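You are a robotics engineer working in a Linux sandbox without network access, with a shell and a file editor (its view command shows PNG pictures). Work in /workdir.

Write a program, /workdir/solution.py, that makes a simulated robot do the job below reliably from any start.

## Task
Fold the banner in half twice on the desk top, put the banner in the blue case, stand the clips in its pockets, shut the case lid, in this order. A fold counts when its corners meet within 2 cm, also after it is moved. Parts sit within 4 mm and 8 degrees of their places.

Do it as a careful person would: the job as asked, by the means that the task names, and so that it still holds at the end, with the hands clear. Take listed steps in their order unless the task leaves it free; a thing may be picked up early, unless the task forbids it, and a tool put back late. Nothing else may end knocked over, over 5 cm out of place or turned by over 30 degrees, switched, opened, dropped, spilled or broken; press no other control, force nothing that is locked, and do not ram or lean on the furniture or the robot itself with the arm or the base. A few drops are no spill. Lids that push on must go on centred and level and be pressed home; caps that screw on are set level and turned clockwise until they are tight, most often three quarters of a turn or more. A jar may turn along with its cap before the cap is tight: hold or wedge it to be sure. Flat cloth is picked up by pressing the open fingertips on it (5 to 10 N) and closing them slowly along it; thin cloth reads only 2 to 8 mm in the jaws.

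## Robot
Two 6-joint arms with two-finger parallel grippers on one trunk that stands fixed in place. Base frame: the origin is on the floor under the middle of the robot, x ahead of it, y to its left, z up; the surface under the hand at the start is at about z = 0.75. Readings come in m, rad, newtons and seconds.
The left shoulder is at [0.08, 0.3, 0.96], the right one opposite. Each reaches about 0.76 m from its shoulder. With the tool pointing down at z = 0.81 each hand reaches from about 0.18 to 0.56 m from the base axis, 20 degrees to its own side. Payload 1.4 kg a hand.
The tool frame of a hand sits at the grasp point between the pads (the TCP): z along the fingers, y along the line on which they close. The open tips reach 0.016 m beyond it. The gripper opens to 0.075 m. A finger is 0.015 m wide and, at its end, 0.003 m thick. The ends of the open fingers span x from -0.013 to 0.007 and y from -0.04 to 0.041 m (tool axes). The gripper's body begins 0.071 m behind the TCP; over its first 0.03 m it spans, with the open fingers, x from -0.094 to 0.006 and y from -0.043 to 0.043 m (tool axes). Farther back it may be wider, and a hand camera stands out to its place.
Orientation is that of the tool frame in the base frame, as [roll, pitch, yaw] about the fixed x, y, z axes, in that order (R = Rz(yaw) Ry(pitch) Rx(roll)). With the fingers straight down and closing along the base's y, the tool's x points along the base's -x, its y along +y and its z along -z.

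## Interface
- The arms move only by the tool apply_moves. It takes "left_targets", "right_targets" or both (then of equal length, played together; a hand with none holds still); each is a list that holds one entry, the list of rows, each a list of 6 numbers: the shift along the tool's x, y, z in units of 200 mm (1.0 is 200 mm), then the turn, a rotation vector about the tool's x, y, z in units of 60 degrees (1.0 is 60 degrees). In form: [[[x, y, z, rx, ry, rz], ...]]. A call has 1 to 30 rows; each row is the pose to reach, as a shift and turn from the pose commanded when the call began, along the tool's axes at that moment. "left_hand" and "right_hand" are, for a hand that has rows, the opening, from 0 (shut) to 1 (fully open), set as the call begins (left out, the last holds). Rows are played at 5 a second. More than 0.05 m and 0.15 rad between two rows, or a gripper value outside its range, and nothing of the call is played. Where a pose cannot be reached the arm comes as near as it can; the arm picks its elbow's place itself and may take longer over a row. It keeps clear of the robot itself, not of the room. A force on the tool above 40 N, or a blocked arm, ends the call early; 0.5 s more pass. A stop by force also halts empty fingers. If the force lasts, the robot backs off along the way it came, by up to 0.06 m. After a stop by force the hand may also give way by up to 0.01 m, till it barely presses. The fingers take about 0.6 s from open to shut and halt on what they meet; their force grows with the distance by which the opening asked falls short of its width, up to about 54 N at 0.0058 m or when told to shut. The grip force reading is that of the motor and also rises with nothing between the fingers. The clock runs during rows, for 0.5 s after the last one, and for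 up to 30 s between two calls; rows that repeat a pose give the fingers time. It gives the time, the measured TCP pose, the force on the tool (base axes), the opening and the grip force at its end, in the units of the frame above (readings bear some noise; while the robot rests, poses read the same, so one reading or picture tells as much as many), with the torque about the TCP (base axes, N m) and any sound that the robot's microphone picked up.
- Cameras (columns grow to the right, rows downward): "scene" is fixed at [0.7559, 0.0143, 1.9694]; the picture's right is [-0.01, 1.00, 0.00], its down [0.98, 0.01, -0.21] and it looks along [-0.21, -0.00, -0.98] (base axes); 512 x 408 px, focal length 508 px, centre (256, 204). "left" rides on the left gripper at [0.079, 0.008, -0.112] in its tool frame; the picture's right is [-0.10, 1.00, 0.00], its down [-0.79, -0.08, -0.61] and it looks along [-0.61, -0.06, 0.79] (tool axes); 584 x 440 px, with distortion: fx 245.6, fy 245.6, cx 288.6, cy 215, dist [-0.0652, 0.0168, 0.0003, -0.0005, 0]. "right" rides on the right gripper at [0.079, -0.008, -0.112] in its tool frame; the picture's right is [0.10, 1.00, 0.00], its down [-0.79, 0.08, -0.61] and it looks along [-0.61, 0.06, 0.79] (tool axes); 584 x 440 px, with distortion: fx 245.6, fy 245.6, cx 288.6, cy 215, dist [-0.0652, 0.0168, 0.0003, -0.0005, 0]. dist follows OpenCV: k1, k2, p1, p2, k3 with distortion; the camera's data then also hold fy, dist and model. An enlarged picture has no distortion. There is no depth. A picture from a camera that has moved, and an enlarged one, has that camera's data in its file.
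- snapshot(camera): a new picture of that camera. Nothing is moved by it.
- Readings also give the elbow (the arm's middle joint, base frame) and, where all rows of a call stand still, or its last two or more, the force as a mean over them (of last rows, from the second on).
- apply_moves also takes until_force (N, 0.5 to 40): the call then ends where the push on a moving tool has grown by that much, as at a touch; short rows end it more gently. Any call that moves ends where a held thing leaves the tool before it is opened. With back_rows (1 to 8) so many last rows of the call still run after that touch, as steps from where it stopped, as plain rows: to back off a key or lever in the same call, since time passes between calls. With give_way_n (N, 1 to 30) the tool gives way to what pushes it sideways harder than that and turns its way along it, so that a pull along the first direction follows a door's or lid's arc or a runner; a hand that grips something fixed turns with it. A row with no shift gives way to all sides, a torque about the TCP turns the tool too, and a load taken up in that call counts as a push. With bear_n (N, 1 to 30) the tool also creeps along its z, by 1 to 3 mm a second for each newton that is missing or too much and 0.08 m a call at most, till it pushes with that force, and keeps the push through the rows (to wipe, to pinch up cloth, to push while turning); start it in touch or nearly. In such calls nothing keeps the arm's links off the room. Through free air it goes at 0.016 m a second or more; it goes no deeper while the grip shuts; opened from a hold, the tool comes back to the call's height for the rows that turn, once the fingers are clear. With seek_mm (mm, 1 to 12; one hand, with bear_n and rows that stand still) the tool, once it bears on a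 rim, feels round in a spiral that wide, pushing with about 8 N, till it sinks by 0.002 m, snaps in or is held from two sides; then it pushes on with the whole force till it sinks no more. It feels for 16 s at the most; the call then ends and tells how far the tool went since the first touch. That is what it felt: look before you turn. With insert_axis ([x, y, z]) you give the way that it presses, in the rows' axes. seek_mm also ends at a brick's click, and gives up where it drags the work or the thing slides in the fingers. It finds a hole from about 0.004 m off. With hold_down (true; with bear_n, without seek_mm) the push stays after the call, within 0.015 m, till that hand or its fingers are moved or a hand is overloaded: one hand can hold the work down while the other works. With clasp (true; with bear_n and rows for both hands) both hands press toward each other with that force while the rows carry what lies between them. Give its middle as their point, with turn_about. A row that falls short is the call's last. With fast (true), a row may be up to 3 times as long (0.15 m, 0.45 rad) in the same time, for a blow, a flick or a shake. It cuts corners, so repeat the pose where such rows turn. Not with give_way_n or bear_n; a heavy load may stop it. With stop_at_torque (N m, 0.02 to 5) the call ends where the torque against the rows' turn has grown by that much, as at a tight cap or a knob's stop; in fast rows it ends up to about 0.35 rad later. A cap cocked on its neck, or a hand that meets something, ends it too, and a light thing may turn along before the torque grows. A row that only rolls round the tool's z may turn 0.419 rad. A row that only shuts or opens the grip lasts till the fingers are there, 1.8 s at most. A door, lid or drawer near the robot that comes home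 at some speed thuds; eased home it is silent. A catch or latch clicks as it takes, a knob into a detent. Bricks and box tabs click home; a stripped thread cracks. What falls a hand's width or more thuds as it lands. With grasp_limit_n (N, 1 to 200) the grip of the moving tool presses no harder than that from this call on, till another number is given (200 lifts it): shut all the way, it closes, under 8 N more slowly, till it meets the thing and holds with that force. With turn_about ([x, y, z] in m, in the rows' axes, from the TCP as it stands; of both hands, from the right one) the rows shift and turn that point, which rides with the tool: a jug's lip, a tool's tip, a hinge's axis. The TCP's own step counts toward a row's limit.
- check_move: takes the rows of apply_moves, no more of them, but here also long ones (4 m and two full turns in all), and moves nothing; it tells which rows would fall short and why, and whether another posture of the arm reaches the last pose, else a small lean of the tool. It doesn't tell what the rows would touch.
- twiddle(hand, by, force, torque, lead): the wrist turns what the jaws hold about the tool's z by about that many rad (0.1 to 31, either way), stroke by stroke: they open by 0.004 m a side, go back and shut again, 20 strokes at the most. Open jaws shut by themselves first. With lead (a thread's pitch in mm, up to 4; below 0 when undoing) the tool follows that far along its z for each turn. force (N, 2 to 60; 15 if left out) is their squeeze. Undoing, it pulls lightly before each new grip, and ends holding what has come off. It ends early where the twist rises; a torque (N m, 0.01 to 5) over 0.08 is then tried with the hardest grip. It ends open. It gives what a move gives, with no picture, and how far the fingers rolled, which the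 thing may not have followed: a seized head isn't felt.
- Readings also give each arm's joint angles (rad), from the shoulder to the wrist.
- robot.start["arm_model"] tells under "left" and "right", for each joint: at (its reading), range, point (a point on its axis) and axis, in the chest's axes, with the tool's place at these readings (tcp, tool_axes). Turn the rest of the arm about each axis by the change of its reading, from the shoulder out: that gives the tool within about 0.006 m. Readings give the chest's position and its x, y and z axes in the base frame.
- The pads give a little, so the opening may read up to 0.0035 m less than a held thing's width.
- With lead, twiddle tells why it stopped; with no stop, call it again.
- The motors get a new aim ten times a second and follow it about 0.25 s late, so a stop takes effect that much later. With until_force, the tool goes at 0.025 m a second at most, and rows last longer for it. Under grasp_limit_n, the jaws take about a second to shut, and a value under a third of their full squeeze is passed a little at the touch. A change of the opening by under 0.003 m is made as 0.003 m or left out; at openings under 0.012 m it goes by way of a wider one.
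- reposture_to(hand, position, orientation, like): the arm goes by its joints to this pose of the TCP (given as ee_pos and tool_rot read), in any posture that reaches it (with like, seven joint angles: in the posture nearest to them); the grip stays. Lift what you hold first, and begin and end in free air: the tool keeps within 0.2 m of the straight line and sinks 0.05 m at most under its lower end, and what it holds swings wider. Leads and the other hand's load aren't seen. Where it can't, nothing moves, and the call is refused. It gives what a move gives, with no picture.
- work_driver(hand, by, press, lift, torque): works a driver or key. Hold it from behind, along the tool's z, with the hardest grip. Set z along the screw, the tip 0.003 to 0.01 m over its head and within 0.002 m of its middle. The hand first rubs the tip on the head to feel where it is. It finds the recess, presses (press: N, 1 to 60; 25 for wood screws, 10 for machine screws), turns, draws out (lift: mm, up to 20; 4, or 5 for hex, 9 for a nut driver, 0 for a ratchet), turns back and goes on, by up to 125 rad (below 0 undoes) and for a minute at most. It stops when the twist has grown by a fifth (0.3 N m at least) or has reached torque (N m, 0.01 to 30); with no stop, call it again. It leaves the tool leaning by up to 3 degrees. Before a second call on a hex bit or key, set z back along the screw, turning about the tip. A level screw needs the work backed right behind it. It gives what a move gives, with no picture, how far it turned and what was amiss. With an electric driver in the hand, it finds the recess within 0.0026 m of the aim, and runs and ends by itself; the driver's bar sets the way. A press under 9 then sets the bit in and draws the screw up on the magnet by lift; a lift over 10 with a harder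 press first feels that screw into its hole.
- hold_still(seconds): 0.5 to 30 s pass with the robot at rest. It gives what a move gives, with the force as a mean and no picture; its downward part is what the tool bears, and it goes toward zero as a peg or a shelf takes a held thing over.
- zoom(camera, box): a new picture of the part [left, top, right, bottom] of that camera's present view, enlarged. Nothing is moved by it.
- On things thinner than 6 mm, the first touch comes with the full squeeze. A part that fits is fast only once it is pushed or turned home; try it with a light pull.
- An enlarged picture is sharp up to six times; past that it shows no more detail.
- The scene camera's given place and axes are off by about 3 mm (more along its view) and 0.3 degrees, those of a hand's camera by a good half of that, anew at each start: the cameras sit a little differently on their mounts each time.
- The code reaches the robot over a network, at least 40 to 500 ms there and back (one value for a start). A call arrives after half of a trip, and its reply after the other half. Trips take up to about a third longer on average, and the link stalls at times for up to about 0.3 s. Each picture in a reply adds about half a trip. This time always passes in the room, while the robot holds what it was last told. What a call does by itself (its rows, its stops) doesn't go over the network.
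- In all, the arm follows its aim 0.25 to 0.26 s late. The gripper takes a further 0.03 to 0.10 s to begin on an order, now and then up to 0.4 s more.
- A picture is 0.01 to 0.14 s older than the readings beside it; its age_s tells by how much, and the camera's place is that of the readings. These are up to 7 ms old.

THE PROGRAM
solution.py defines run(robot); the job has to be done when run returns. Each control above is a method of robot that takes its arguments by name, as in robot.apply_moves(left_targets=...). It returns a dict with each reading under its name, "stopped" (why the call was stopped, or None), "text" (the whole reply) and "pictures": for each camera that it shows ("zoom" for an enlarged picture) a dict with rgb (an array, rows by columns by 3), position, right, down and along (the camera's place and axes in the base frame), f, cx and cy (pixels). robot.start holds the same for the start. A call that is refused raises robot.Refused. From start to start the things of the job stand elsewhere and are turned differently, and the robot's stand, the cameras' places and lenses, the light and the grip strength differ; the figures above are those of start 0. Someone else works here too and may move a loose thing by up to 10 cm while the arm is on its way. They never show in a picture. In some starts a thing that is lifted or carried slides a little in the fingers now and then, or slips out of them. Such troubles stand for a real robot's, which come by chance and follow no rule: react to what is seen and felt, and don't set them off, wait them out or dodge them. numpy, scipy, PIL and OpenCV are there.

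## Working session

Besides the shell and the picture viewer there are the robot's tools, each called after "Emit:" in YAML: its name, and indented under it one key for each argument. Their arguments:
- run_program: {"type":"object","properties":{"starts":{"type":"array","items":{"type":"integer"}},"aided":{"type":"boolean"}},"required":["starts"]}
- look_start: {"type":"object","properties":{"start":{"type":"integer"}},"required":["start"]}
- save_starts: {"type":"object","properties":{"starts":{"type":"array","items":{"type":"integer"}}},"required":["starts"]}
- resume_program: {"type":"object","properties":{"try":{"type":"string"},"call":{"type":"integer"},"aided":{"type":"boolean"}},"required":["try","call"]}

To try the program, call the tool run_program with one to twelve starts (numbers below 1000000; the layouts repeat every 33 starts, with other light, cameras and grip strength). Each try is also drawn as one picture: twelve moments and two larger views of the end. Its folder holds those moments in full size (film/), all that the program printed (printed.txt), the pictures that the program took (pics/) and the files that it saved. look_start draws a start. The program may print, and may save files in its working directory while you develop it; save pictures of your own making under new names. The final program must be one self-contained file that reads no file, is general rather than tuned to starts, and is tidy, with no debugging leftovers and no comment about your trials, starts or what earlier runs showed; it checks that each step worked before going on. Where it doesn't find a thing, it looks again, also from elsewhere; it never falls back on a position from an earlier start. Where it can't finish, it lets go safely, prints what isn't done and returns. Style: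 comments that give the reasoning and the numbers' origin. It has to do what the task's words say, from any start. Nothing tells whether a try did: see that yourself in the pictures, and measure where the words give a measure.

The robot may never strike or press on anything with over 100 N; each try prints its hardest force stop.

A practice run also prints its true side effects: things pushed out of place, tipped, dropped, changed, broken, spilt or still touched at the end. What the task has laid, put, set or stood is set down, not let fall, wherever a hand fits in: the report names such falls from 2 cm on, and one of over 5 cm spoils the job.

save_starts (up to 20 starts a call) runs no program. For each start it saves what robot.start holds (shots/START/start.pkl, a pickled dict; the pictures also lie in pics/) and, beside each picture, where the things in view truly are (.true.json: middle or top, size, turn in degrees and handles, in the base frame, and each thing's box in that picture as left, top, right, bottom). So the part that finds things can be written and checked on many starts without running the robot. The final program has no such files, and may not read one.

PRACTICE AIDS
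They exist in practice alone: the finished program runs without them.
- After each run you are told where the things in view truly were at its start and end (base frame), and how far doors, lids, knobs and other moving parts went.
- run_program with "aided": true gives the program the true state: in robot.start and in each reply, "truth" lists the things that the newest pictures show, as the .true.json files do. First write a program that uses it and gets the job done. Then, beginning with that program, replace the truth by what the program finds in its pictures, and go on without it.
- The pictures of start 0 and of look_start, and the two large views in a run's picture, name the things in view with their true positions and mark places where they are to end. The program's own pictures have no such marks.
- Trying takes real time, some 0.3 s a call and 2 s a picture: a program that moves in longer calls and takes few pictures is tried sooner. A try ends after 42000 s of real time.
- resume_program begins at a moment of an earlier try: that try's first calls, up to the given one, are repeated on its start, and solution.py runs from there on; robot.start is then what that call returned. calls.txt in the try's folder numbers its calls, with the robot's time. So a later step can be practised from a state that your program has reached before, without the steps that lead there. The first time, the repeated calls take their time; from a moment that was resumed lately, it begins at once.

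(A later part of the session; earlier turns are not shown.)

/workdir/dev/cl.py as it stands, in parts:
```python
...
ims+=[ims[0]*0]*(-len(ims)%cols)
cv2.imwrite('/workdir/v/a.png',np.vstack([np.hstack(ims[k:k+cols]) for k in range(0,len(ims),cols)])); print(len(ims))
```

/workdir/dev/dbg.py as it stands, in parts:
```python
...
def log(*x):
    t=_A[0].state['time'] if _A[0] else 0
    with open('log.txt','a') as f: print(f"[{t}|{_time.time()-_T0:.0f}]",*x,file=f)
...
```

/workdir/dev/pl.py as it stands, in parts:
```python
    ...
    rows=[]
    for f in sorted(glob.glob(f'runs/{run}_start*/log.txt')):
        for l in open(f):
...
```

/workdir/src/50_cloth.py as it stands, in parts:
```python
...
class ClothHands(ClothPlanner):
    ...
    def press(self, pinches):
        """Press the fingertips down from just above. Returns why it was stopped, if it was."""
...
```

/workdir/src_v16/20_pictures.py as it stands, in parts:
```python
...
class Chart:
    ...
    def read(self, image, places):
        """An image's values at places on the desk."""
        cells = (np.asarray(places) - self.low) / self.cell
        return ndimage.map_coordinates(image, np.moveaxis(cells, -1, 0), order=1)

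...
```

```bash
cd /workdir; cat > dev/hov.py <<'EOF'
# open-side pleats: hover/press/shut/risen close-ups with the outcome
import sys,glob,cv2,numpy as np,os,re
W=int(sys.argv[1]); tags=sys.argv[2].split(','); cols=int(sys.argv[3]); want=sys.argv[4]; ims=[]
for d in sorted(glob.glob('/workdir/runs/05[134]_start*')):
    L=open(d+'/log.txt').read()
    fs=sorted(glob.glob(d+'/close_*_l_*'))
    for m in re.finditer(r'\[([\d.]+)\|\d+\] pleat l \[\d+,-?\d+\] yaw -?\d\d? tilt \S+ \[(\d+),(\d+)\] +press.* gap ([\d.]+)',L):
        t,o,g=float(m[1]),int(m[2]),float(m[4])
        if int(m[2])-int(m[3])!=34: continue
        kind='ok' if .0025<g<.007 else 'wedge' if g>.007 else 'top' if g>.001 else 'miss'
        if kind not in want: continue
        for tag in tags:
            c=[f for f in fs if f.endswith('_'+tag+'.jpg') and t-16<float(os.path.basename(f).split('_')[1])<=t+.5]
            i=cv2.resize(cv2.imread(c[-1]),(W,W*3//4),interpolation=cv2.INTER_AREA) if c else np.zeros((W*3//4,W,3),np.uint8)
            cv2.putText(i,f"{d.split('start')[1]} {t:.0f} g{68-o} {kind} {tag}",(3,i.shape[0]-5),0,.42,(0,255,255),1); ims.append(i)
ims+=[ims[0]*0]*(-len(ims)%cols)
cv2.imwrite('/workdir/v/a.png',np.vstack([np.hstack(ims[k:k+cols]) for k in range(0,len(ims),cols)])); print(len(ims))
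EOF
python3 dev/hov.py 240 hover,press,risen 6 wedge,top
```

```text
54
```

View /workdir/v/a.png

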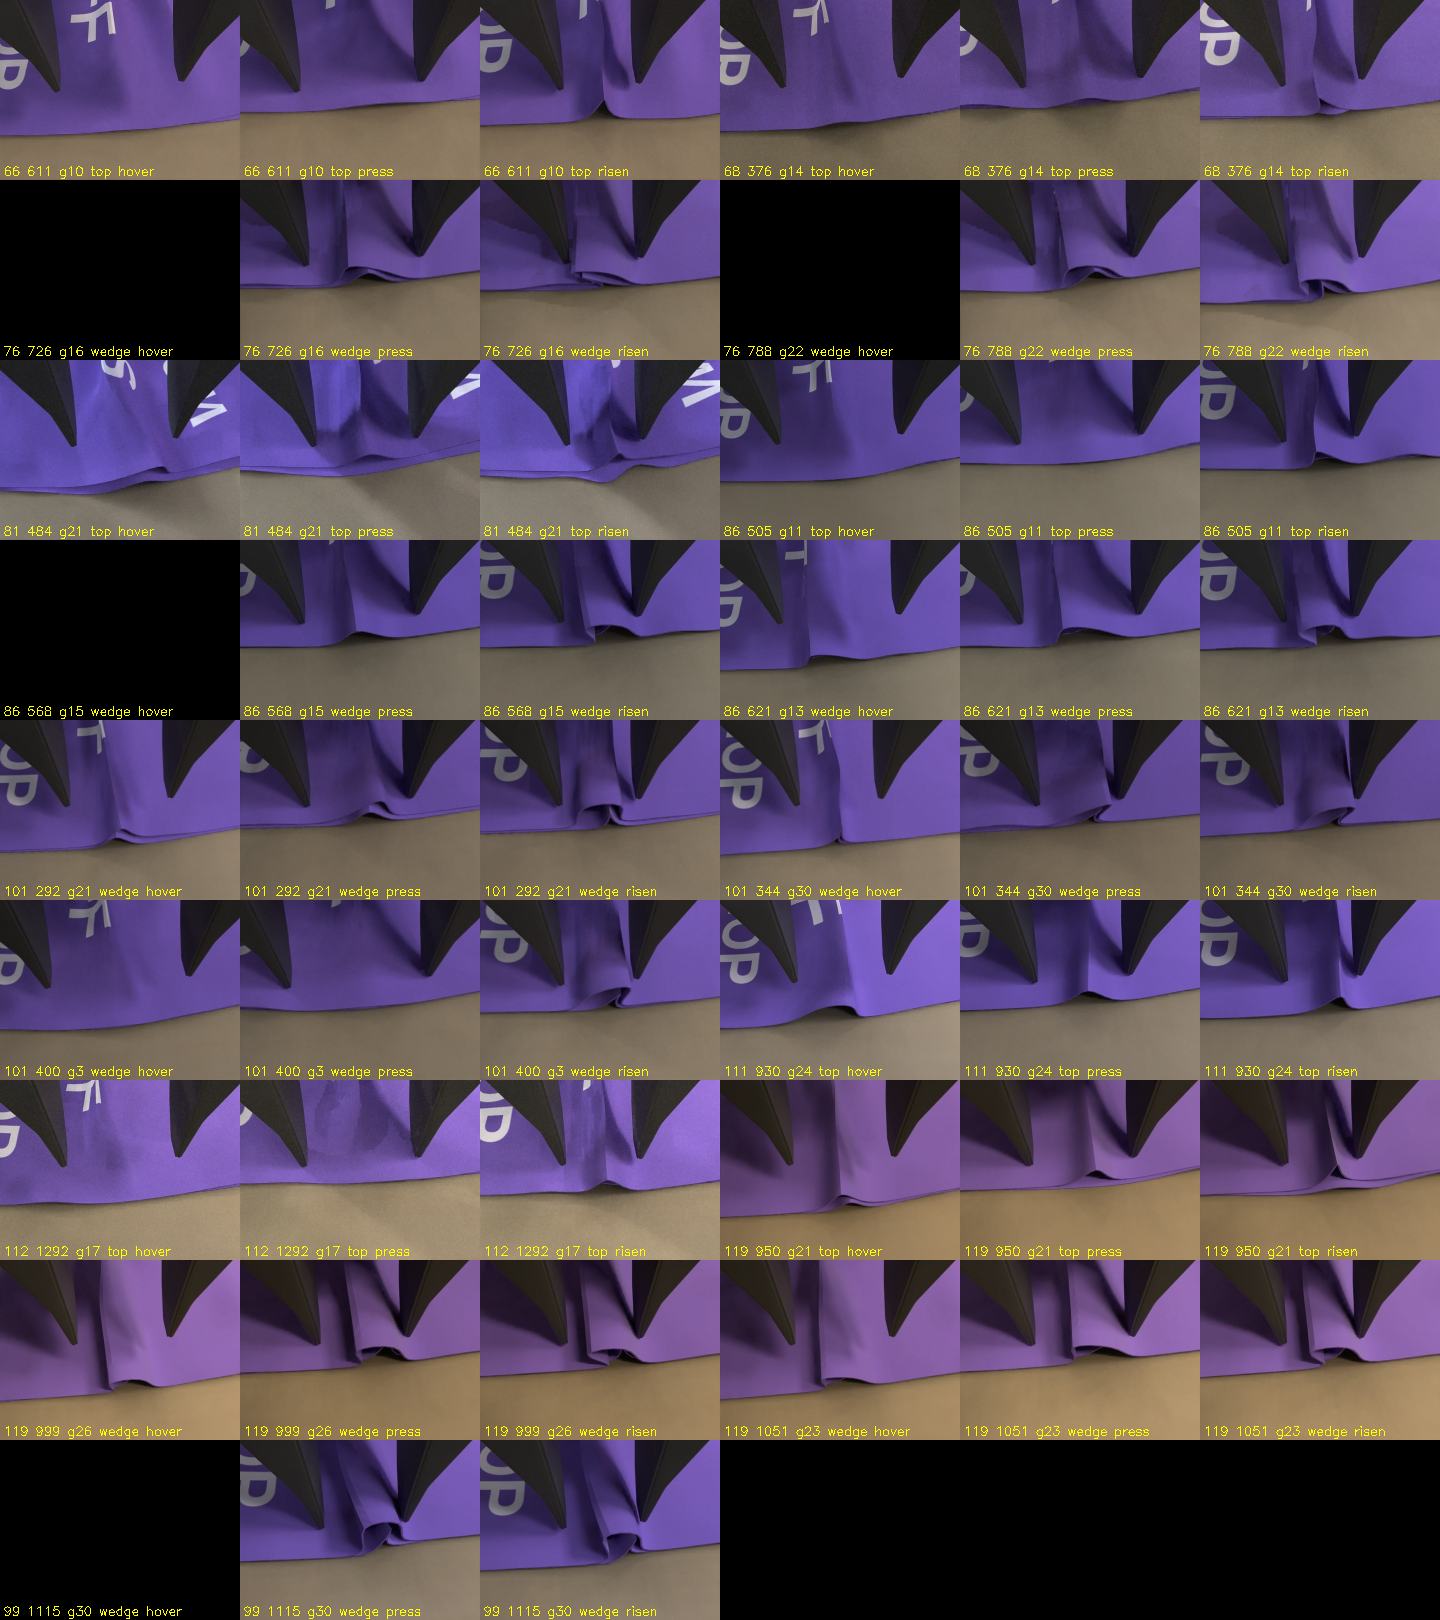

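```bash
cd /workdir; ls; cp -r src src_v17; cat dev/b.sh; cat dev/e26.py; wc -l src/*
```

```text
__pycache__
dev
old
pics
rig
runs
shots
solution.py
src
src_v1
src_v10
src_v11
src_v12
src_v13
src_v14
src_v15
src_v16
src_v2
src_v3
src_v4
src_v5
src_v6
src_v7
src_v8
src_v9
start0
v
#!/bin/bash
cd /workdir; cat src/*.py dev/dbg.py dev/$1.py > solution.py; python3 -m py_compile solution.py && echo built
def main(robot):
    CAP[0]=800
    _job(robot)
   413 src/10_motion.py
   109 src/20_pictures.py
   132 src/25_fitting.py
    72 src/27_models.py
   193 src/30_bannerview.py
    89 src/35_clipview.py
   178 src/40_eyes.py
   122 src/45_calibration.py
   117 src/48_crew.py
   333 src/50_cloth.py
   320 src/55_spread.py
   301 src/60_fold.py
    96 src/65_stow.py
   283 src/70_clips.py
   106 src/80_lid.py
    31 src/90_run.py
  2895 total
```

```bash
cd /workdir; sed -i 's/CAP\[0\]=800/CAP[0]=1300/' dev/e26.py; dev/b.sh e26; cat dev/dbg.py; (time python3 dev/mock.py 13 2>&1 | tail -30) & (python3 dev/mock.py 16 2>&1 | tail -30 > /tmp/m16.txt); wait; cat /tmp/m16.txt
```

```text
built
_job=run
import time as _time, pickle as _pickle
_T0=_time.time()
_A=[None]
def log(*x):
    t=_A[0].state['time'] if _A[0] else 0
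    with open('log.txt','a') as f: print(f"[{t}|{_time.time()-_T0:.0f}]",*x,file=f)
def thing(r,name): return [t for t in r.get('truth',[]) if t['name']==name]
def show(a,tag,hands=HANDS):
    _A[0]=a
    for h in hands:
        p,R=a.pose(h)
        log(tag,h[0],p.round(3),'err',np.round((p-a.aim[h][0])*1000).astype(int),np.round(np.degrees(turn_between(a.aim[h][1],R))).astype(int),'F',a.state[h+'_force'],'gap',a.gap(h),(a.state['stopped'] or '')[:90])
def mm(v): return str(np.round(np.asarray(v)*1000).astype(int).tolist()).replace(' ','')
def corners(r):
    t=thing(r,'banner')
    return np.array(t[0]['own_corners']) if t else None
def ban(r,tag=''):
    t=thing(r,'banner')
    if t:
        C=np.array(t[0]['own_corners'])
        log('  ban',tag,mm(C-[0,0,.75]),t[0].get('lies_open'),mm(t[0]['top_z']-.75),mm([norm(C[i]-C[(i+1)%4]) for i in range(4)])); return C
def hung(s,tag,hand='left'):
    s.eyes.robot.snapshot(camera='scene'); C=corners(s.eyes.robot.last)
    if C is not None and tag in('single','taut'): log('  ',tag,[mm(np.linalg.norm(C-fingertips(s.arms.pose(h)),axis=1)/10) for h in ([hand] if tag=='single' else HANDS)])
    elif C is not None: log('  ',tag,mm((C-s.arms.pose(hand)[0])/10),mm([norm(C[i]-C[(i+1)%4]) for i in range(4)]))
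def proj0(c,p):
    d=np.array(p)-c['position']; z=d@c['along']
    return np.array([c['cx']+c['f']*(d@c['right'])/z,c['cy']+c['f']*(d@c['down'])/z])
def zoom_at(robot,c,p,half):
    u=proj0(c,p); r=half*c['f']/((np.array(p)-c['position'])@c['along'])
    box=[max(0,int(u[0]-r)),max(0,int(u[1]-r)),min(512,int(u[0]+r)),min(408,int(u[1]+r))]
    return robot.zoom(camera='scene',box=box)
def lean(hand,p,yaw=None,tmin=0.0,room=0.2):
    o=outward(hand,p)
    for t in np.arange(tmin,1.5,0.05):
        R=tool(o if yaw is None else yaw,t,o)
        if joint_room(hand,np.array(p),R)>room: return np.array(p),R
    log('unreachable',hand,p); return np.array(p),tool(o if yaw is None else yaw,0.6,o)
import re as _re
CAP=[400]
class TimeUp(BaseException): pass
class Spy:
    "keeps the truth of the last picture"
    def __init__(s,r): s.r=r; s.start=r.start; s.last=r.start; s.Refused=r.Refused; s.n=0; s.t=0; s.ex=''
    def __getattr__(s,k):
        f=getattr(s.r,k)
        def g(*a,**kw):
            out=f(*a,**kw); s.n+=1
            s.t=out.get('time',getattr(s,'t',0))
            if out.get('pictures'): s.last=out
            for t in out.get('truth') or []:
                if t['name']=='blue case':
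                    c=np.array([*t['centre'][:2],t['yaw']*.002]); o=vars(s).setdefault('c0',c)
                    if norm(c-o)>.004: s.c0=c; log('CASE MOVED',mm(c[:2]-o[:2]),round((c[2]-o[2])/.002))
            if out.get('stopped'): log('STOP',out['stopped'].split(';')[0].replace('stopped in ','').replace('the force on the tool passed its limit at','FORCE')[:70],*([] if 'left the tool' in out['stopped'] else [(out[h+'_ee_pos'],out[h+'_force'],np.round(out[h+'_joint angles'],2).tolist(),len(kw.get(h+'_targets',[[]])[0]),np.round(kw.get(h+'_targets',[[[0]]])[0][-1],2).tolist()) for h in HANDS if h+' hand' in out['stopped']]))
            if k not in('snapshot','zoom'):
                ex=[l for l in out.get('text','').splitlines() if l.strip() and not _re.match(r'(time|left_|right_|chest|stopped)',l) and 'stopped in row' not in l and 'joints allow' not in l and 'stops so far' not in l]
                if ex and ' '.join(ex)!=getattr(s,'ex',''): s.ex=' '.join(ex); log('TEXT',s.n,s.ex[:330])
            if s.t>CAP[0]: raise TimeUp()
            return out
        return g
def run(robot):
    import traceback
    try: main(Spy(robot))
    except TimeUp: log('TIME UP')
    except Exception: log(traceback.format_exc()[-900:])
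_N=[0]
def save_view(v,label=''):
    im=np.ascontiguousarray(v.camera.sample(v.camera.rgb,v.chart.points)[...,::-1])
    px=lambda p:tuple(int(round(x)) for x in ((p-v.chart.low)/v.chart.cell)[::-1])
    if v.found:
        for p in v.line[::3]: cv2.circle(im,px(p),0,(0,255,0),-1)
        for t in v.tips:
            col=(0,255,255)
            for e in t.edges: cv2.line(im,px(t.place),px(t.place+e*0.02),col,1)
            cv2.putText(im,f'{np.degrees(t.angle):.0f}',px(t.place-0.016*t.inward),0,0.6,col,2)
    cv2.putText(im,label+f' A={v.area:.3f}',(3,im.shape[0]-8),0,0.7,(255,255,255),2)
    _N[0]+=1; cv2.imwrite(f'view{_N[0]:02d}.jpg',im)
CK={}
def checkpoint(tag,a,e,extra=None):
    A={k:v for k,v in vars(a).items() if k!='robot'}; A['state']={k:v for k,v in a.state.items() if k not in('pictures','truth')}
    E={k:v for k,v in vars(e).items() if k not in('robot','arms','overview','case','first_case')}
    ov=dict(vars(e.overview)); ov['rgb']=e.overview.rgb.shape
    _pickle.dump(dict(n=a.robot.n,A=A,E=E,ov=ov,case=vars(e.case),first=vars(e.first_case),extra=extra,t=a.robot.t),open(f'ck_{tag}.pkl','wb'))
    log('checkpoint',tag,a.robot.n)
def restore(robot):
    import base64
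    cks=[_pickle.loads(base64.b64decode(v)) for v in CK.values()]
    c=min(cks,key=lambda c:abs(c['t']-robot.start['time'])); log('restored',c['n'],c['t'],robot.start['time'])
    def mk(cls,d): o=cls.__new__(cls); vars(o).update(d); return o
    a=mk(Arms,{'shift':{h:np.zeros(3) for h in HANDS},'clicks':0,'adrift':set(),**c['A']}); a.robot=robot; e=mk(Eyes,c['E']); e.robot,e.arms=robot,a
    e.overview=mk(Camera,c['ov']); e.overview.rgb=np.zeros(c['ov']['rgb'],np.uint8); e.case=mk(Case,c['case']); e.first_case=mk(Case,c['first'])
    robot.n=c['n']; _A[0]=a; robot.extra=c['extra']
    return a,e
def begin(robot):
    if CK and robot.start.get('time',1)>0: return restore(robot)
    a=Arms(robot); _A[0]=a; e=Eyes(robot,a)
    a.follow({k:[(a.aim[k][0]+[0,0,0.04],a.aim[k][1]),PARKED[k]] for k in HANDS},speed=0.4)
    Crew(a,e).locate_case(); calibrate(e); checkpoint('cal',a,e)
    return a,e
def start_no():
    import os,re
    return os.getcwd()
def which(robot):
    "layout number from the truth"
    b=thing(robot.start,'banner')[0]['own_corners'][0]
    return min(LAYOUTS,key=lambda k:norm(np.array(LAYOUTS[k])-b))
def tclips(robot): log('  true',[(t['centre'],t['yaw'],t['tilt']) for t in robot.last.get('truth',[]) if 'clip' in t['name'] or t['name']=='blue case'])
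LAYOUTS={0: [0.41, 0.13, 0.774], 1: [0.371, 0.095, 0.752], 2: [0.264, 0.204, 0.766], 3: [0.355, 0.111, 0.76], 4: [0.384, 0.037, 0.776], 5: [0.43, -0.028, 0.779], 6: [0.461, 0.215, 0.751], 7: [0.455, 0.172, 0.764], 8: [0.339, 0.218, 0.768], 9: [0.455, 0.103, 0.768], 10: [0.451, 0.269, 0.766], 11: [0.374, 0.198, 0.764], 12: [0.416, 0.285, 0.763], 13: [0.463, 0.358, 0.768], 14: [0.434, 0.213, 0.751], 15: [0.409, 0.361, 0.765], 16: [0.43, -0.039, 0.76], 17: [0.359, 0.042, 0.765], 18: [0.434, 0.183, 0.754], 19: [0.412, 0.157, 0.77], 20: [0.351, 0.272, 0.754], 21: [0.394, 0.184, 0.766], 22: [0.449, 0.252, 0.764], 23: [0.359, 0.181, 0.765], 24: [0.354, 0.311, 0.776], 25: [0.341, 0.253, 0.765], 26: [0.44, 0.336, 0.768], 27: [0.438, 0.376, 0.759], 28: [0.355, 0.179, 0.762], 29: [0.404, -0.034, 0.76], 30: [0.4, 0.203, 0.773], 31: [0.424, 0.162, 0.751], 32: [0.388, 0.235, 0.758]}
def dbg_view(v,s): save_view(v); ban(s.eyes.robot.last)
def dbg_hung(s,*a): hung(s,*a)
_V={}
def dbg_near(v,hand): _V[hand]=v
def dbg_corner(ex,c,hand):
    v=_V[hand]
    log('  corner',hand[0],'exp',mm(ex.place),'got',c and (mm(c.place-ex.place),mm(c.missing)))
    im=np.ascontiguousarray(v.camera.sample(v.camera.rgb,v.chart.points)[...,::-1])
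    px=lambda p:tuple(int(round(x)) for x in ((p-v.chart.low)/v.chart.cell)[::-1])
    if v.found:
        for p in v.line[v.seen][::3]: cv2.circle(im,px(p),0,(0,255,0),-1)
    cv2.circle(im,px(ex.place),2,(255,255,0),-1)
    if c: cv2.circle(im,px(c.place),2,(0,0,255),-1)
    _N[0]+=1; cv2.imwrite(f'corner{_N[0]:02d}.jpg',im)
def dbg_pinch(s,ps,tag):
    a=s.arms
    for p in ps:
        q,R=a.pose(p.hand); t=fingertips((q,R))-fingertips(p.pose(0))
        p.note=(getattr(p,'note','') if tag!='press' else '')+f" {tag} {1000*t[:2]@p.closing:.0f},{1000*t[:2]@across(p.closing):.0f},{1000*t[2]:.0f}"
        if tag=='up': log('pinch',p.hand[0],mm(p.tip.place),f'ang {np.degrees(p.tip.angle):.0f} yaw {np.degrees(p.yaw):.0f} tilt {p.tilt:.1f} askew {np.degrees(np.arccos(min(1,p.closing@p.tip.inward))):.0f}',p.note,'gap',a.gap(p.hand))
        if tag=='up': s.eyes.robot.snapshot(camera=p.hand)
def inlane(C,lane): return mm([[*lane.local(c[:2]-lane.origin),c[2]-.75] for c in C])
def dbg_release(s,tag,lane,places):
    a=s.arms
    if tag in('down','open','pinched'):
        for h in HANDS:
            if stride(a.aim[h],PARKED[h])>.01: s.eyes.robot.snapshot(camera=h)
    C=corners(s.eyes.robot.last)
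    if tag=='down': log('  tips',[(inlane([fingertips(a.pose(h))],lane),places and mm(lane.local(fingertips(a.pose(h))[:2]-places[h])),round(np.degrees(yaw_of(a.pose(h)[1])-lane.slant)),round(float(np.arccos(-a.pose(h)[1][2,2])),2)) for h in HANDS])
    if C is not None: log('  ',tag,inlane(C,lane))
def truth_now(s):
    s.eyes.robot.snapshot(camera='scene'); return corners(s.eyes.robot.last)
def dbg_halves(s,tag,lane):
    C=truth_now(s)
    if C is None: return
    m=(fingertips(s.arms.pose('left'))+fingertips(s.arms.pose('right')))/2
    log('  ',tag,mm([[*lane.local((c-m)[:2]),(c-m)[2]] for c in C]),'span',mm(s.span()))
def dbg_single(s,hand,lane):
    C=truth_now(s); s.eyes.robot.snapshot(camera=hand)
    if C is None: return
    m=fingertips(s.arms.pose(hand)); log('   hung1',mm([[*lane.local((c-m)[:2]),(c-m)[2]] for c in C]),'gap',s.arms.gap(hand))
def dbg_fold(s,n,lane):
    C=corners(s.eyes.robot.last)
    if C is None: return True
    if n==1:
        i=np.argsort(C[:,:2]@lane.left); e=[]
        for k in (i[2:],i[:2]):
            k=k[np.argsort(C[k,2])]; e.append(C[k[1]]-C[k[0]])
        worst=max(map(norm,e)); log('FOLD1 true',mm(worst),'top-bottom l,r',[mm([*lane.local(x[:2]),x[2]]) for x in e],inlane(C,lane))
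    else:
        worst=max(norm(p-q) for p in C for q in C); log('FOLD%d true'%n,mm(worst),inlane(C,lane))
    checkpoint(f'fold{n}',s.arms,s.eyes,(lane.origin,lane.slant))
    s.worst=worst
    if n<3:
        save_view(lane.view,f"{s.arms.state['time']:.0f} F{n} {1000*worst:.0f}")
        for k in ([0,1] if n==1 else [int(lane.near[1].place[0]<lane.near[0].place[0])]): shot2(s.eyes,lane.near[k],f'{s.arms.state["time"]:.0f} F{n} {1000*worst:.0f}')
    return worst<(.06 if n==1 else .09)
def dbg_pocket(s,pocket):
    T=s.eyes.robot.last.get('truth',[]); c=[t for t in T if t['name']=='blue case']
    cl=[t for t in T if 'clip' in t['name']]
    if cl:
        q=s.arms.pose('right')[0]; t=min(cl,key=lambda t:norm(np.array(t['centre'])-q))
        o=np.array(c[0]['centre'][:2]) if c else s.case.place
        log('    true',mm(np.array(t['centre'])-[o[0]+POCKET_X,o[1]+pocket,.769]),t['yaw'],t['tilt'],c and (c[0]['centre'][:2],c[0]['yaw']),'F',s.arms.state['right_force'])
def dbg_steps(s,pocket,steps):
    if not getattr(s,'stepwise',False): yield steps; return
    for part in (steps[:2],steps[2:3],steps[3:4],steps[4:]):
        yield part
        if part[-1] is not steps[-1]: s.eyes.robot.snapshot(camera='right'); dbg_pocket(s,pocket)
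def dbg_lid(s,tag,shift):
    s.eyes.robot.snapshot(camera='right'); a=s.arms
    log('lid',tag,'shift',mm(shift),'err',mm(a.pose('right')[0]-a.aim['right'][0]),'gap',a.gap('right'),a.state['right_force'],[(t['name'],t.get('now'),t.get('centre')) for t in s.eyes.robot.last.get('truth',[]) if t['name'] in('case lid','blue case')])
def dbg_seated(s,pocket):
    cam=s.eyes.from_hand('right'); case=s.eyes.case_from('right',cam); dbg_pocket(s,pocket)
    if case: seated_in(cam,*case,pocket)
_K=[0]
def shot(e,hand,p,r,tag):
    "zoomed picture round p with the true corners drawn in"
    robot=e.robot
    if hand=='scene':
        cam=e.scene(box_corners(np.array(p)-[r,r,0],np.array(p)+[r,r,0.01]))
    else:
        a=e.arms; c0=e.from_hand(hand); u=np.clip(c0.pixels(np.array(p)),r,[584-r,440-r])
        cam=Camera(robot.zoom(camera=hand,box=[int(u[0]-r),int(u[1]-r),int(u[0]+r),int(u[1]+r)])['pictures']['zoom'])
        (ra,rx),(pt,ax)=a.reading(hand),a.pose(hand)
        cam=cam.moved(np.append(pt-ra,turn_between(rx,ax)),ra); cam=cam.moved((e.mount_error[hand].reshape(2,3)@ax.T).ravel(),pt)
    im=np.clip(cam.rgb[...,::-1]*1.4,0,255).astype(np.uint8).copy(); C=ban(robot.last,tag)
    for c in ([] if C is None else C):
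        u,v=(tuple(int(x) for x in np.clip(cam.pixels(q),-999,1999)) for q in (c,at(c,0))); cv2.circle(im,u,3,(0,0,255),-1); cv2.line(im,u,v,(0,255,0),1)
    cv2.putText(im,tag,(3,22),0,.7,(0,255,255),2); _K[0]+=1; cv2.imwrite(f'shot{_K[0]:02d}.jpg',im); return C
def shot2(e,t,tag):
    global log
    keep,log=log,lambda *x:None
    try: shot(e,'scene',at(t.place+0.025*t.inward,0),0.06,tag)
    finally: log=keep
def dbg_view(v,s): save_view(v,f"{s.arms.state['time']:.0f}")
def dbg_sheet(s,sheet):
    C=corners(s.eyes.robot.last)
    if C is None or sheet.view.area<.06: return
    i=np.argsort(C[:,:2]@sheet.ahead); out=[]
    for k in (i[:2],i[2:]):
        for j in k[np.argsort(-C[k,:2]@sheet.left)]: out.append(f'{j}:'+mm([*sheet.local(C[j,:2]-sheet.origin),C[j,2]-.75]))
    log('  TRUE',' '.join(out))
def dbg_enough(s,sheet,turns): return turns>=getattr(s,'enough',9) and s.is_open(sheet)
def dbg_keel(s,tag,strip):
    o=strip.point(0.1); cam=s.eyes.scene(box_corners(at(o,0)-[.17,.25,0],at(o,0)+[.17,.25,.01])); C=corners(s.eyes.robot.last)
    _K[0]+=1; im=np.clip(cam.rgb[...,::-1]*1.3,0,255).astype(np.uint8).copy(); cv2.putText(im,tag,(3,22),0,.7,(0,255,255),2); cv2.imwrite(f'shot{_K[0]:02d}.jpg',im)
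    if C is not None: log('  keel',tag,inlane(C,strip),[s.arms.gap(h) for h in HANDS])
def dbg_hover(s,hand):
    s.eyes.robot.snapshot(camera=hand)

def dbg_fold(s,n,lane,*size):
    if not lane: log('FOLD%d not laid'%n); return
    C=corners(s.eyes.robot.last); worst=-.001; neat=size and lane.is_neat(*size)
    if C is not None and n==1:
        i=np.argsort(C[:,:2]@lane.left); e=[]
        for k in (i[2:],i[:2]):
            k=k[np.argsort(C[k,2])]; e.append(C[k[1]]-C[k[0]])
        worst=max(map(norm,e)); log('FOLD1 true',mm(worst),neat,'top-bottom l,r',[mm([*lane.local(x[:2]),x[2]]) for x in e],inlane(C,lane))
    elif C is not None:
        worst=max(norm(p-q) for p in C for q in C); log('FOLD%d true'%n,mm(worst),neat,inlane(C,lane))
    checkpoint(f'fold{n}_{s.arms.robot.n}',s.arms,s.eyes,(lane.origin,lane.slant))
    if n<3: save_view(lane.view,f"{s.arms.state['time']:.0f} F{n} {1000*worst:.0f}")

def dbg_print(p): return [round(float(p.view.printed(p,(a,a+.04),(-.06,.06))),2) for a in (0,.04,.08,.12,.16)]
_ai=Arms.__init__
def _ai2(s,r): _A[0]=None; _ai(s,r); _A[0]=s
Arms.__init__=_ai2
_f1=Folder.fold_once
def _f2(s,k): checkpoint(f'flat_{s.arms.robot.n}',s.arms,s.eyes); return _f1(s,k)
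Folder.fold_once=_f2
_sc=ClipHands.stand_clips
def _sc2(s): checkpoint('stowed',s.arms,s.eyes); _sc(s); checkpoint('clips',s.arms,s.eyes)
ClipHands.stand_clips=_sc2


def dbg_slide(s,ps):
    for p in ps:
        if p.scoop and len(ps)==1 and p.tip.angle>3:
            t=fingertips(s.arms.pose(p.hand))-fingertips(p.pose(0)); p.note+=f" {1000*(t[:2]@p.closing+s.arms.gap(p.hand)/2-p.opening/2):.0f}"
def dbg_spread(s,tag,lane):
    C=corners(s.eyes.robot.last)
    if C is not None: log('  ',tag,mm(max(norm(p-q) for p in C for q in C)),inlane(C,lane))

_tr=Folder.take_ridge
def _tr2(s,k):
    r=_tr(s,k); dbg_keel(s,k.hand,k.ridge); return r
Folder.take_ridge=_tr2

def dbg_stowed(s):
    c=s.case; shot(s.eyes,'scene',c.point([-.03,.085,.006]),.05,'stowed')

def dbg_light(s,hands):
    a=s.arms
    if not all(s.holds(h,PINCHED) for h in hands): return ''
    a.grip(dict.fromkeys(hands,0.0),grasp_limit_n=4,wait=2,despite=(LOST,)); g=[a.gap(h) for h in hands]
    a.grip(dict.fromkeys(hands,0.0),grasp_limit_n=30,despite=(LOST,)); return f'light {g} again {[a.gap(h) for h in hands]}'
LIGHT=[False]
def dbg_nip(s,ps,tag):
    a=s.arms
    for p in ps:
        t=a.pose(p.hand)[0]-a.aim[p.hand][0]
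        p.note=getattr(p,'note','')+f" {tag} {1000*t[:2]@p.closing:.0f},{1000*t[:2]@across(p.closing):.0f},{1000*t[2]:.0f}"
        if tag=='risen' and (LIGHT[0] or len(ps)==1): s.eyes.robot.snapshot(camera=p.hand)
        if tag!='risen':
            log('pleat',p.hand[0],mm(p.tip.place),f'yaw {np.degrees(p.yaw):.0f} tilt {p.tilt:.1f}',p.note,'gap',a.gap(p.hand)); p.note=''
            if LIGHT[0] or len(ps)==1: s.eyes.robot.snapshot(camera=p.hand)
    if tag=='nipped' and LIGHT[0]: log('  ',dbg_light(s,[p.hand for p in ps]))
def _lit(f):
    def g(s,*k):
        LIGHT[0]=True
        try: return f(s,*k)
        finally: LIGHT[0]=False
    return g
Folder.fold_once=_lit(Folder.fold_once); Spreader.unfold=_lit(Spreader.unfold)


def dbg_close(s,hand,tag):
    im=s.eyes.robot.zoom(camera=hand,box=[199,105,379,249])['pictures']['zoom']['rgb']
    im=np.clip(im[::-1,::-1,::-1]*1.35,0,255).astype(np.uint8); cv2.imwrite(f"close_{s.arms.state['time']:06.1f}_{hand[0]}_{tag}.jpg",im)
def dbg_ridge(s,edge,strip,widths):
    if not strip: log('RIDGE',edge,'not held'); return
    C=corners(s.eyes.robot.last); log('  keel rid'+str(edge),C is not None and inlane(C,strip),[0,0],'seen',mm(widths-strip.widths()))
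    save_view(strip.view,f"{s.arms.state['time']:.0f} ridge{edge}")
def dbg_hover(s,hand): dbg_close(s,hand,'h')
CLOSE=[False]
_dp=dbg_pinch
def dbg_pinch(s,ps,tag):
    _dp(s,ps,tag)
    if CLOSE[0]: dbg_close(s,'left',tag)
def dbg_nip(s,ps,tag):
    a=s.arms
    for p in ps:
        t=a.pose(p.hand)[0]-a.aim[p.hand][0]
        p.note=getattr(p,'note','')+f" {tag} {1000*t[:2]@p.closing:.0f},{1000*t[:2]@across(p.closing):.0f},{1000*t[2]:.0f}"
        if tag!='risen':
            log('pleat',p.hand[0],mm(p.tip.place),f'yaw {np.degrees(p.yaw):.0f} tilt {p.tilt:.1f}',mm([p.opening,p.stroke]),p.note,'gap',a.gap(p.hand),dbg_light(s,[p.hand]) if CLOSE[0] else ''); p.note=''
        if LIGHT[0] and tag=='risen' or CLOSE[0]: dbg_close(s,p.hand,tag)
_pl=ClothHands.pleat
def _pl2(s,ps):
    CLOSE[0]=len(ps)==1 and ps[0].tip.inward[0]>0
    try: return _pl(s,ps)
    finally: CLOSE[0]=False
ClothHands.pleat=_pl2
_hv=ClothHands.hover
def _hv2(s,ps):
    r=_hv(s,ps)
    if CLOSE[0]: dbg_close(s,'left','hover')
    return r
ClothHands.hover=_hv2

def dbg_light(s,hands): return ''
[601.0|62] case [435,-115] [ -0. 105.] 1.0
[601.0|62]   seated 0.09 [-0.4 -1.4] 0 0.77
[601.0|62]   seated 0.03 [-0.3 -1. ] 1 0.77
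[601.0|62]   seated -0.03 [-1.  -1.2] 0 0.76
[601.0|62]   seated -0.09 [-1.8 -0.8] 0 0.7
[601.0|62] clips at case [0.09, 0.03, -0.03, -0.09] veiled [] []
[601.0|62] checkpoint clips 441
[601.0|64] case [435,-115] [ -0. 105.] 1.0
[604.7|64] tab [-25,25] 280
[604.7|64] MOCK near lid right 0.019 [ 0.602 -0.115  1.08 ]
[604.7|64] MOCK near lid right 0.019 [ 0.602 -0.115  1.08 ]
[606.4|64] MOCK near lid right 0.017 [ 0.603 -0.115  1.079]
[607.3|65] tab [-25,25] 280
[607.3|65] MOCK near lid right 0.012 [ 0.607 -0.115  1.077]
[607.3|65] MOCK near lid right 0.012 [ 0.607 -0.115  1.077]
[608.6|65] MOCK near lid right 0.003 [ 0.615 -0.115  1.071]
[608.6|65] MOCK near lid right -0.007 [ 0.624 -0.115  1.065]
[608.6|65] MOCK near lid right -0.012 [ 0.632 -0.115  1.06 ]
[608.6|65] MOCK near lid right -0.012 [ 0.632 -0.115  1.06 ]
[610.1|65] lid at tab shift [0,0,0] err [1,0,1] gap 0.075 [0, 0, 0] []
[619.6|66] lid down shift [0,0,0] err [-1,-1,0] gap 0.06 [0, 0, 0] []
[624.1|66] tab [-24,24] 279
[624.1|67] tab [-24,24] 279
[624.1|67] case [435,-115] [ -0.1 105. ] 0.22
[624.1|68] case [435,-115] [ -0.1 105. ] 0.22
[624.1|69] case [435,-115] [ -0.1 105. ] 0.22
[629.9|70] case [438,-115] [ -0.1 105. ] 0.19
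[634.7|71] case [375,-115] [-0.  88.9] 0.3
[639.5|72] case [375,-115] [-0.  88.9] 0.3
[644.7|73] case [417,-115] [ -0.  119.5] 0.2
[599.5|64] clips at case [-0.09, -0.03, 0.03, 0.09] veiled [] []
[599.5|64] checkpoint clips 434
[599.5|65] case [435,-515] [ -0. 105.] 0.99
[603.0|66] tab [-25,25] 280
[603.0|66] MOCK near lid right 0.019 [ 0.601 -0.515  1.079]
[603.0|66] MOCK near lid right 0.019 [ 0.601 -0.515  1.079]
[604.7|66] tab [-25,25] 280
[604.7|66] MOCK near lid right 0.014 [ 0.605 -0.515  1.076]
[604.7|66] MOCK near lid right 0.014 [ 0.605 -0.515  1.076]
[606.0|66] MOCK near lid right 0.005 [ 0.613 -0.515  1.071]
[606.0|66] MOCK near lid right -0.005 [ 0.622 -0.515  1.066]
[606.0|66] MOCK near lid right -0.012 [ 0.631 -0.515  1.061]
[606.0|66] MOCK near lid right -0.012 [ 0.631 -0.515  1.061]
[607.5|67] lid at tab shift [0,0,0] err [0,0,2] gap 0.075 [0, 0, 0] []
[617.0|67] lid down shift [0,0,0] err [-1,1,1] gap 0.06 [0, 0, 0] []
[621.3|67] tab [-25,25] 280
[625.9|67] lid press 0 [1,-1,2] [0, 0, 0] 0
[627.0|67] lid press 8 [1,-1,-6] [0, 0, 0] 0
[628.1|68] lid press 16 [1,-1,-14] [0, 0, 0] 0
[629.2|68] lid press 24 [1,-1,-22] [0, 0, 0] 0
[630.3|68] lid press 32 [1,-1,-30] [0, 0, 0] 0
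[631.4|68] lid press 40 [1,-1,-38] [0, 0, 0] 0
[632.5|68] lid press 48 [1,-1,-46] [0, 0, 0] 0
[633.6|68] lid press 56 [1,-1,-54] [0, 0, 0] 0
[634.7|68] lid press 64 [1,-1,-62] [0, 0, 0] 0
[635.8|68] lid press 72 [1,-1,-70] [0, 0, 0] 0
[636.9|68] lid press 80 [1,-1,-78] [0, 0, 0] 0
[638.0|68] lid press 88 [1,-1,-86] [0, 0, 0] 0
[639.1|68] lid press 96 [1,-1,-94] [0, 0, 0] 0
[643.3|68] tab [-25,25] 280
real	1m13.622s
user	1m10.851s
sys	0m1.599s
```

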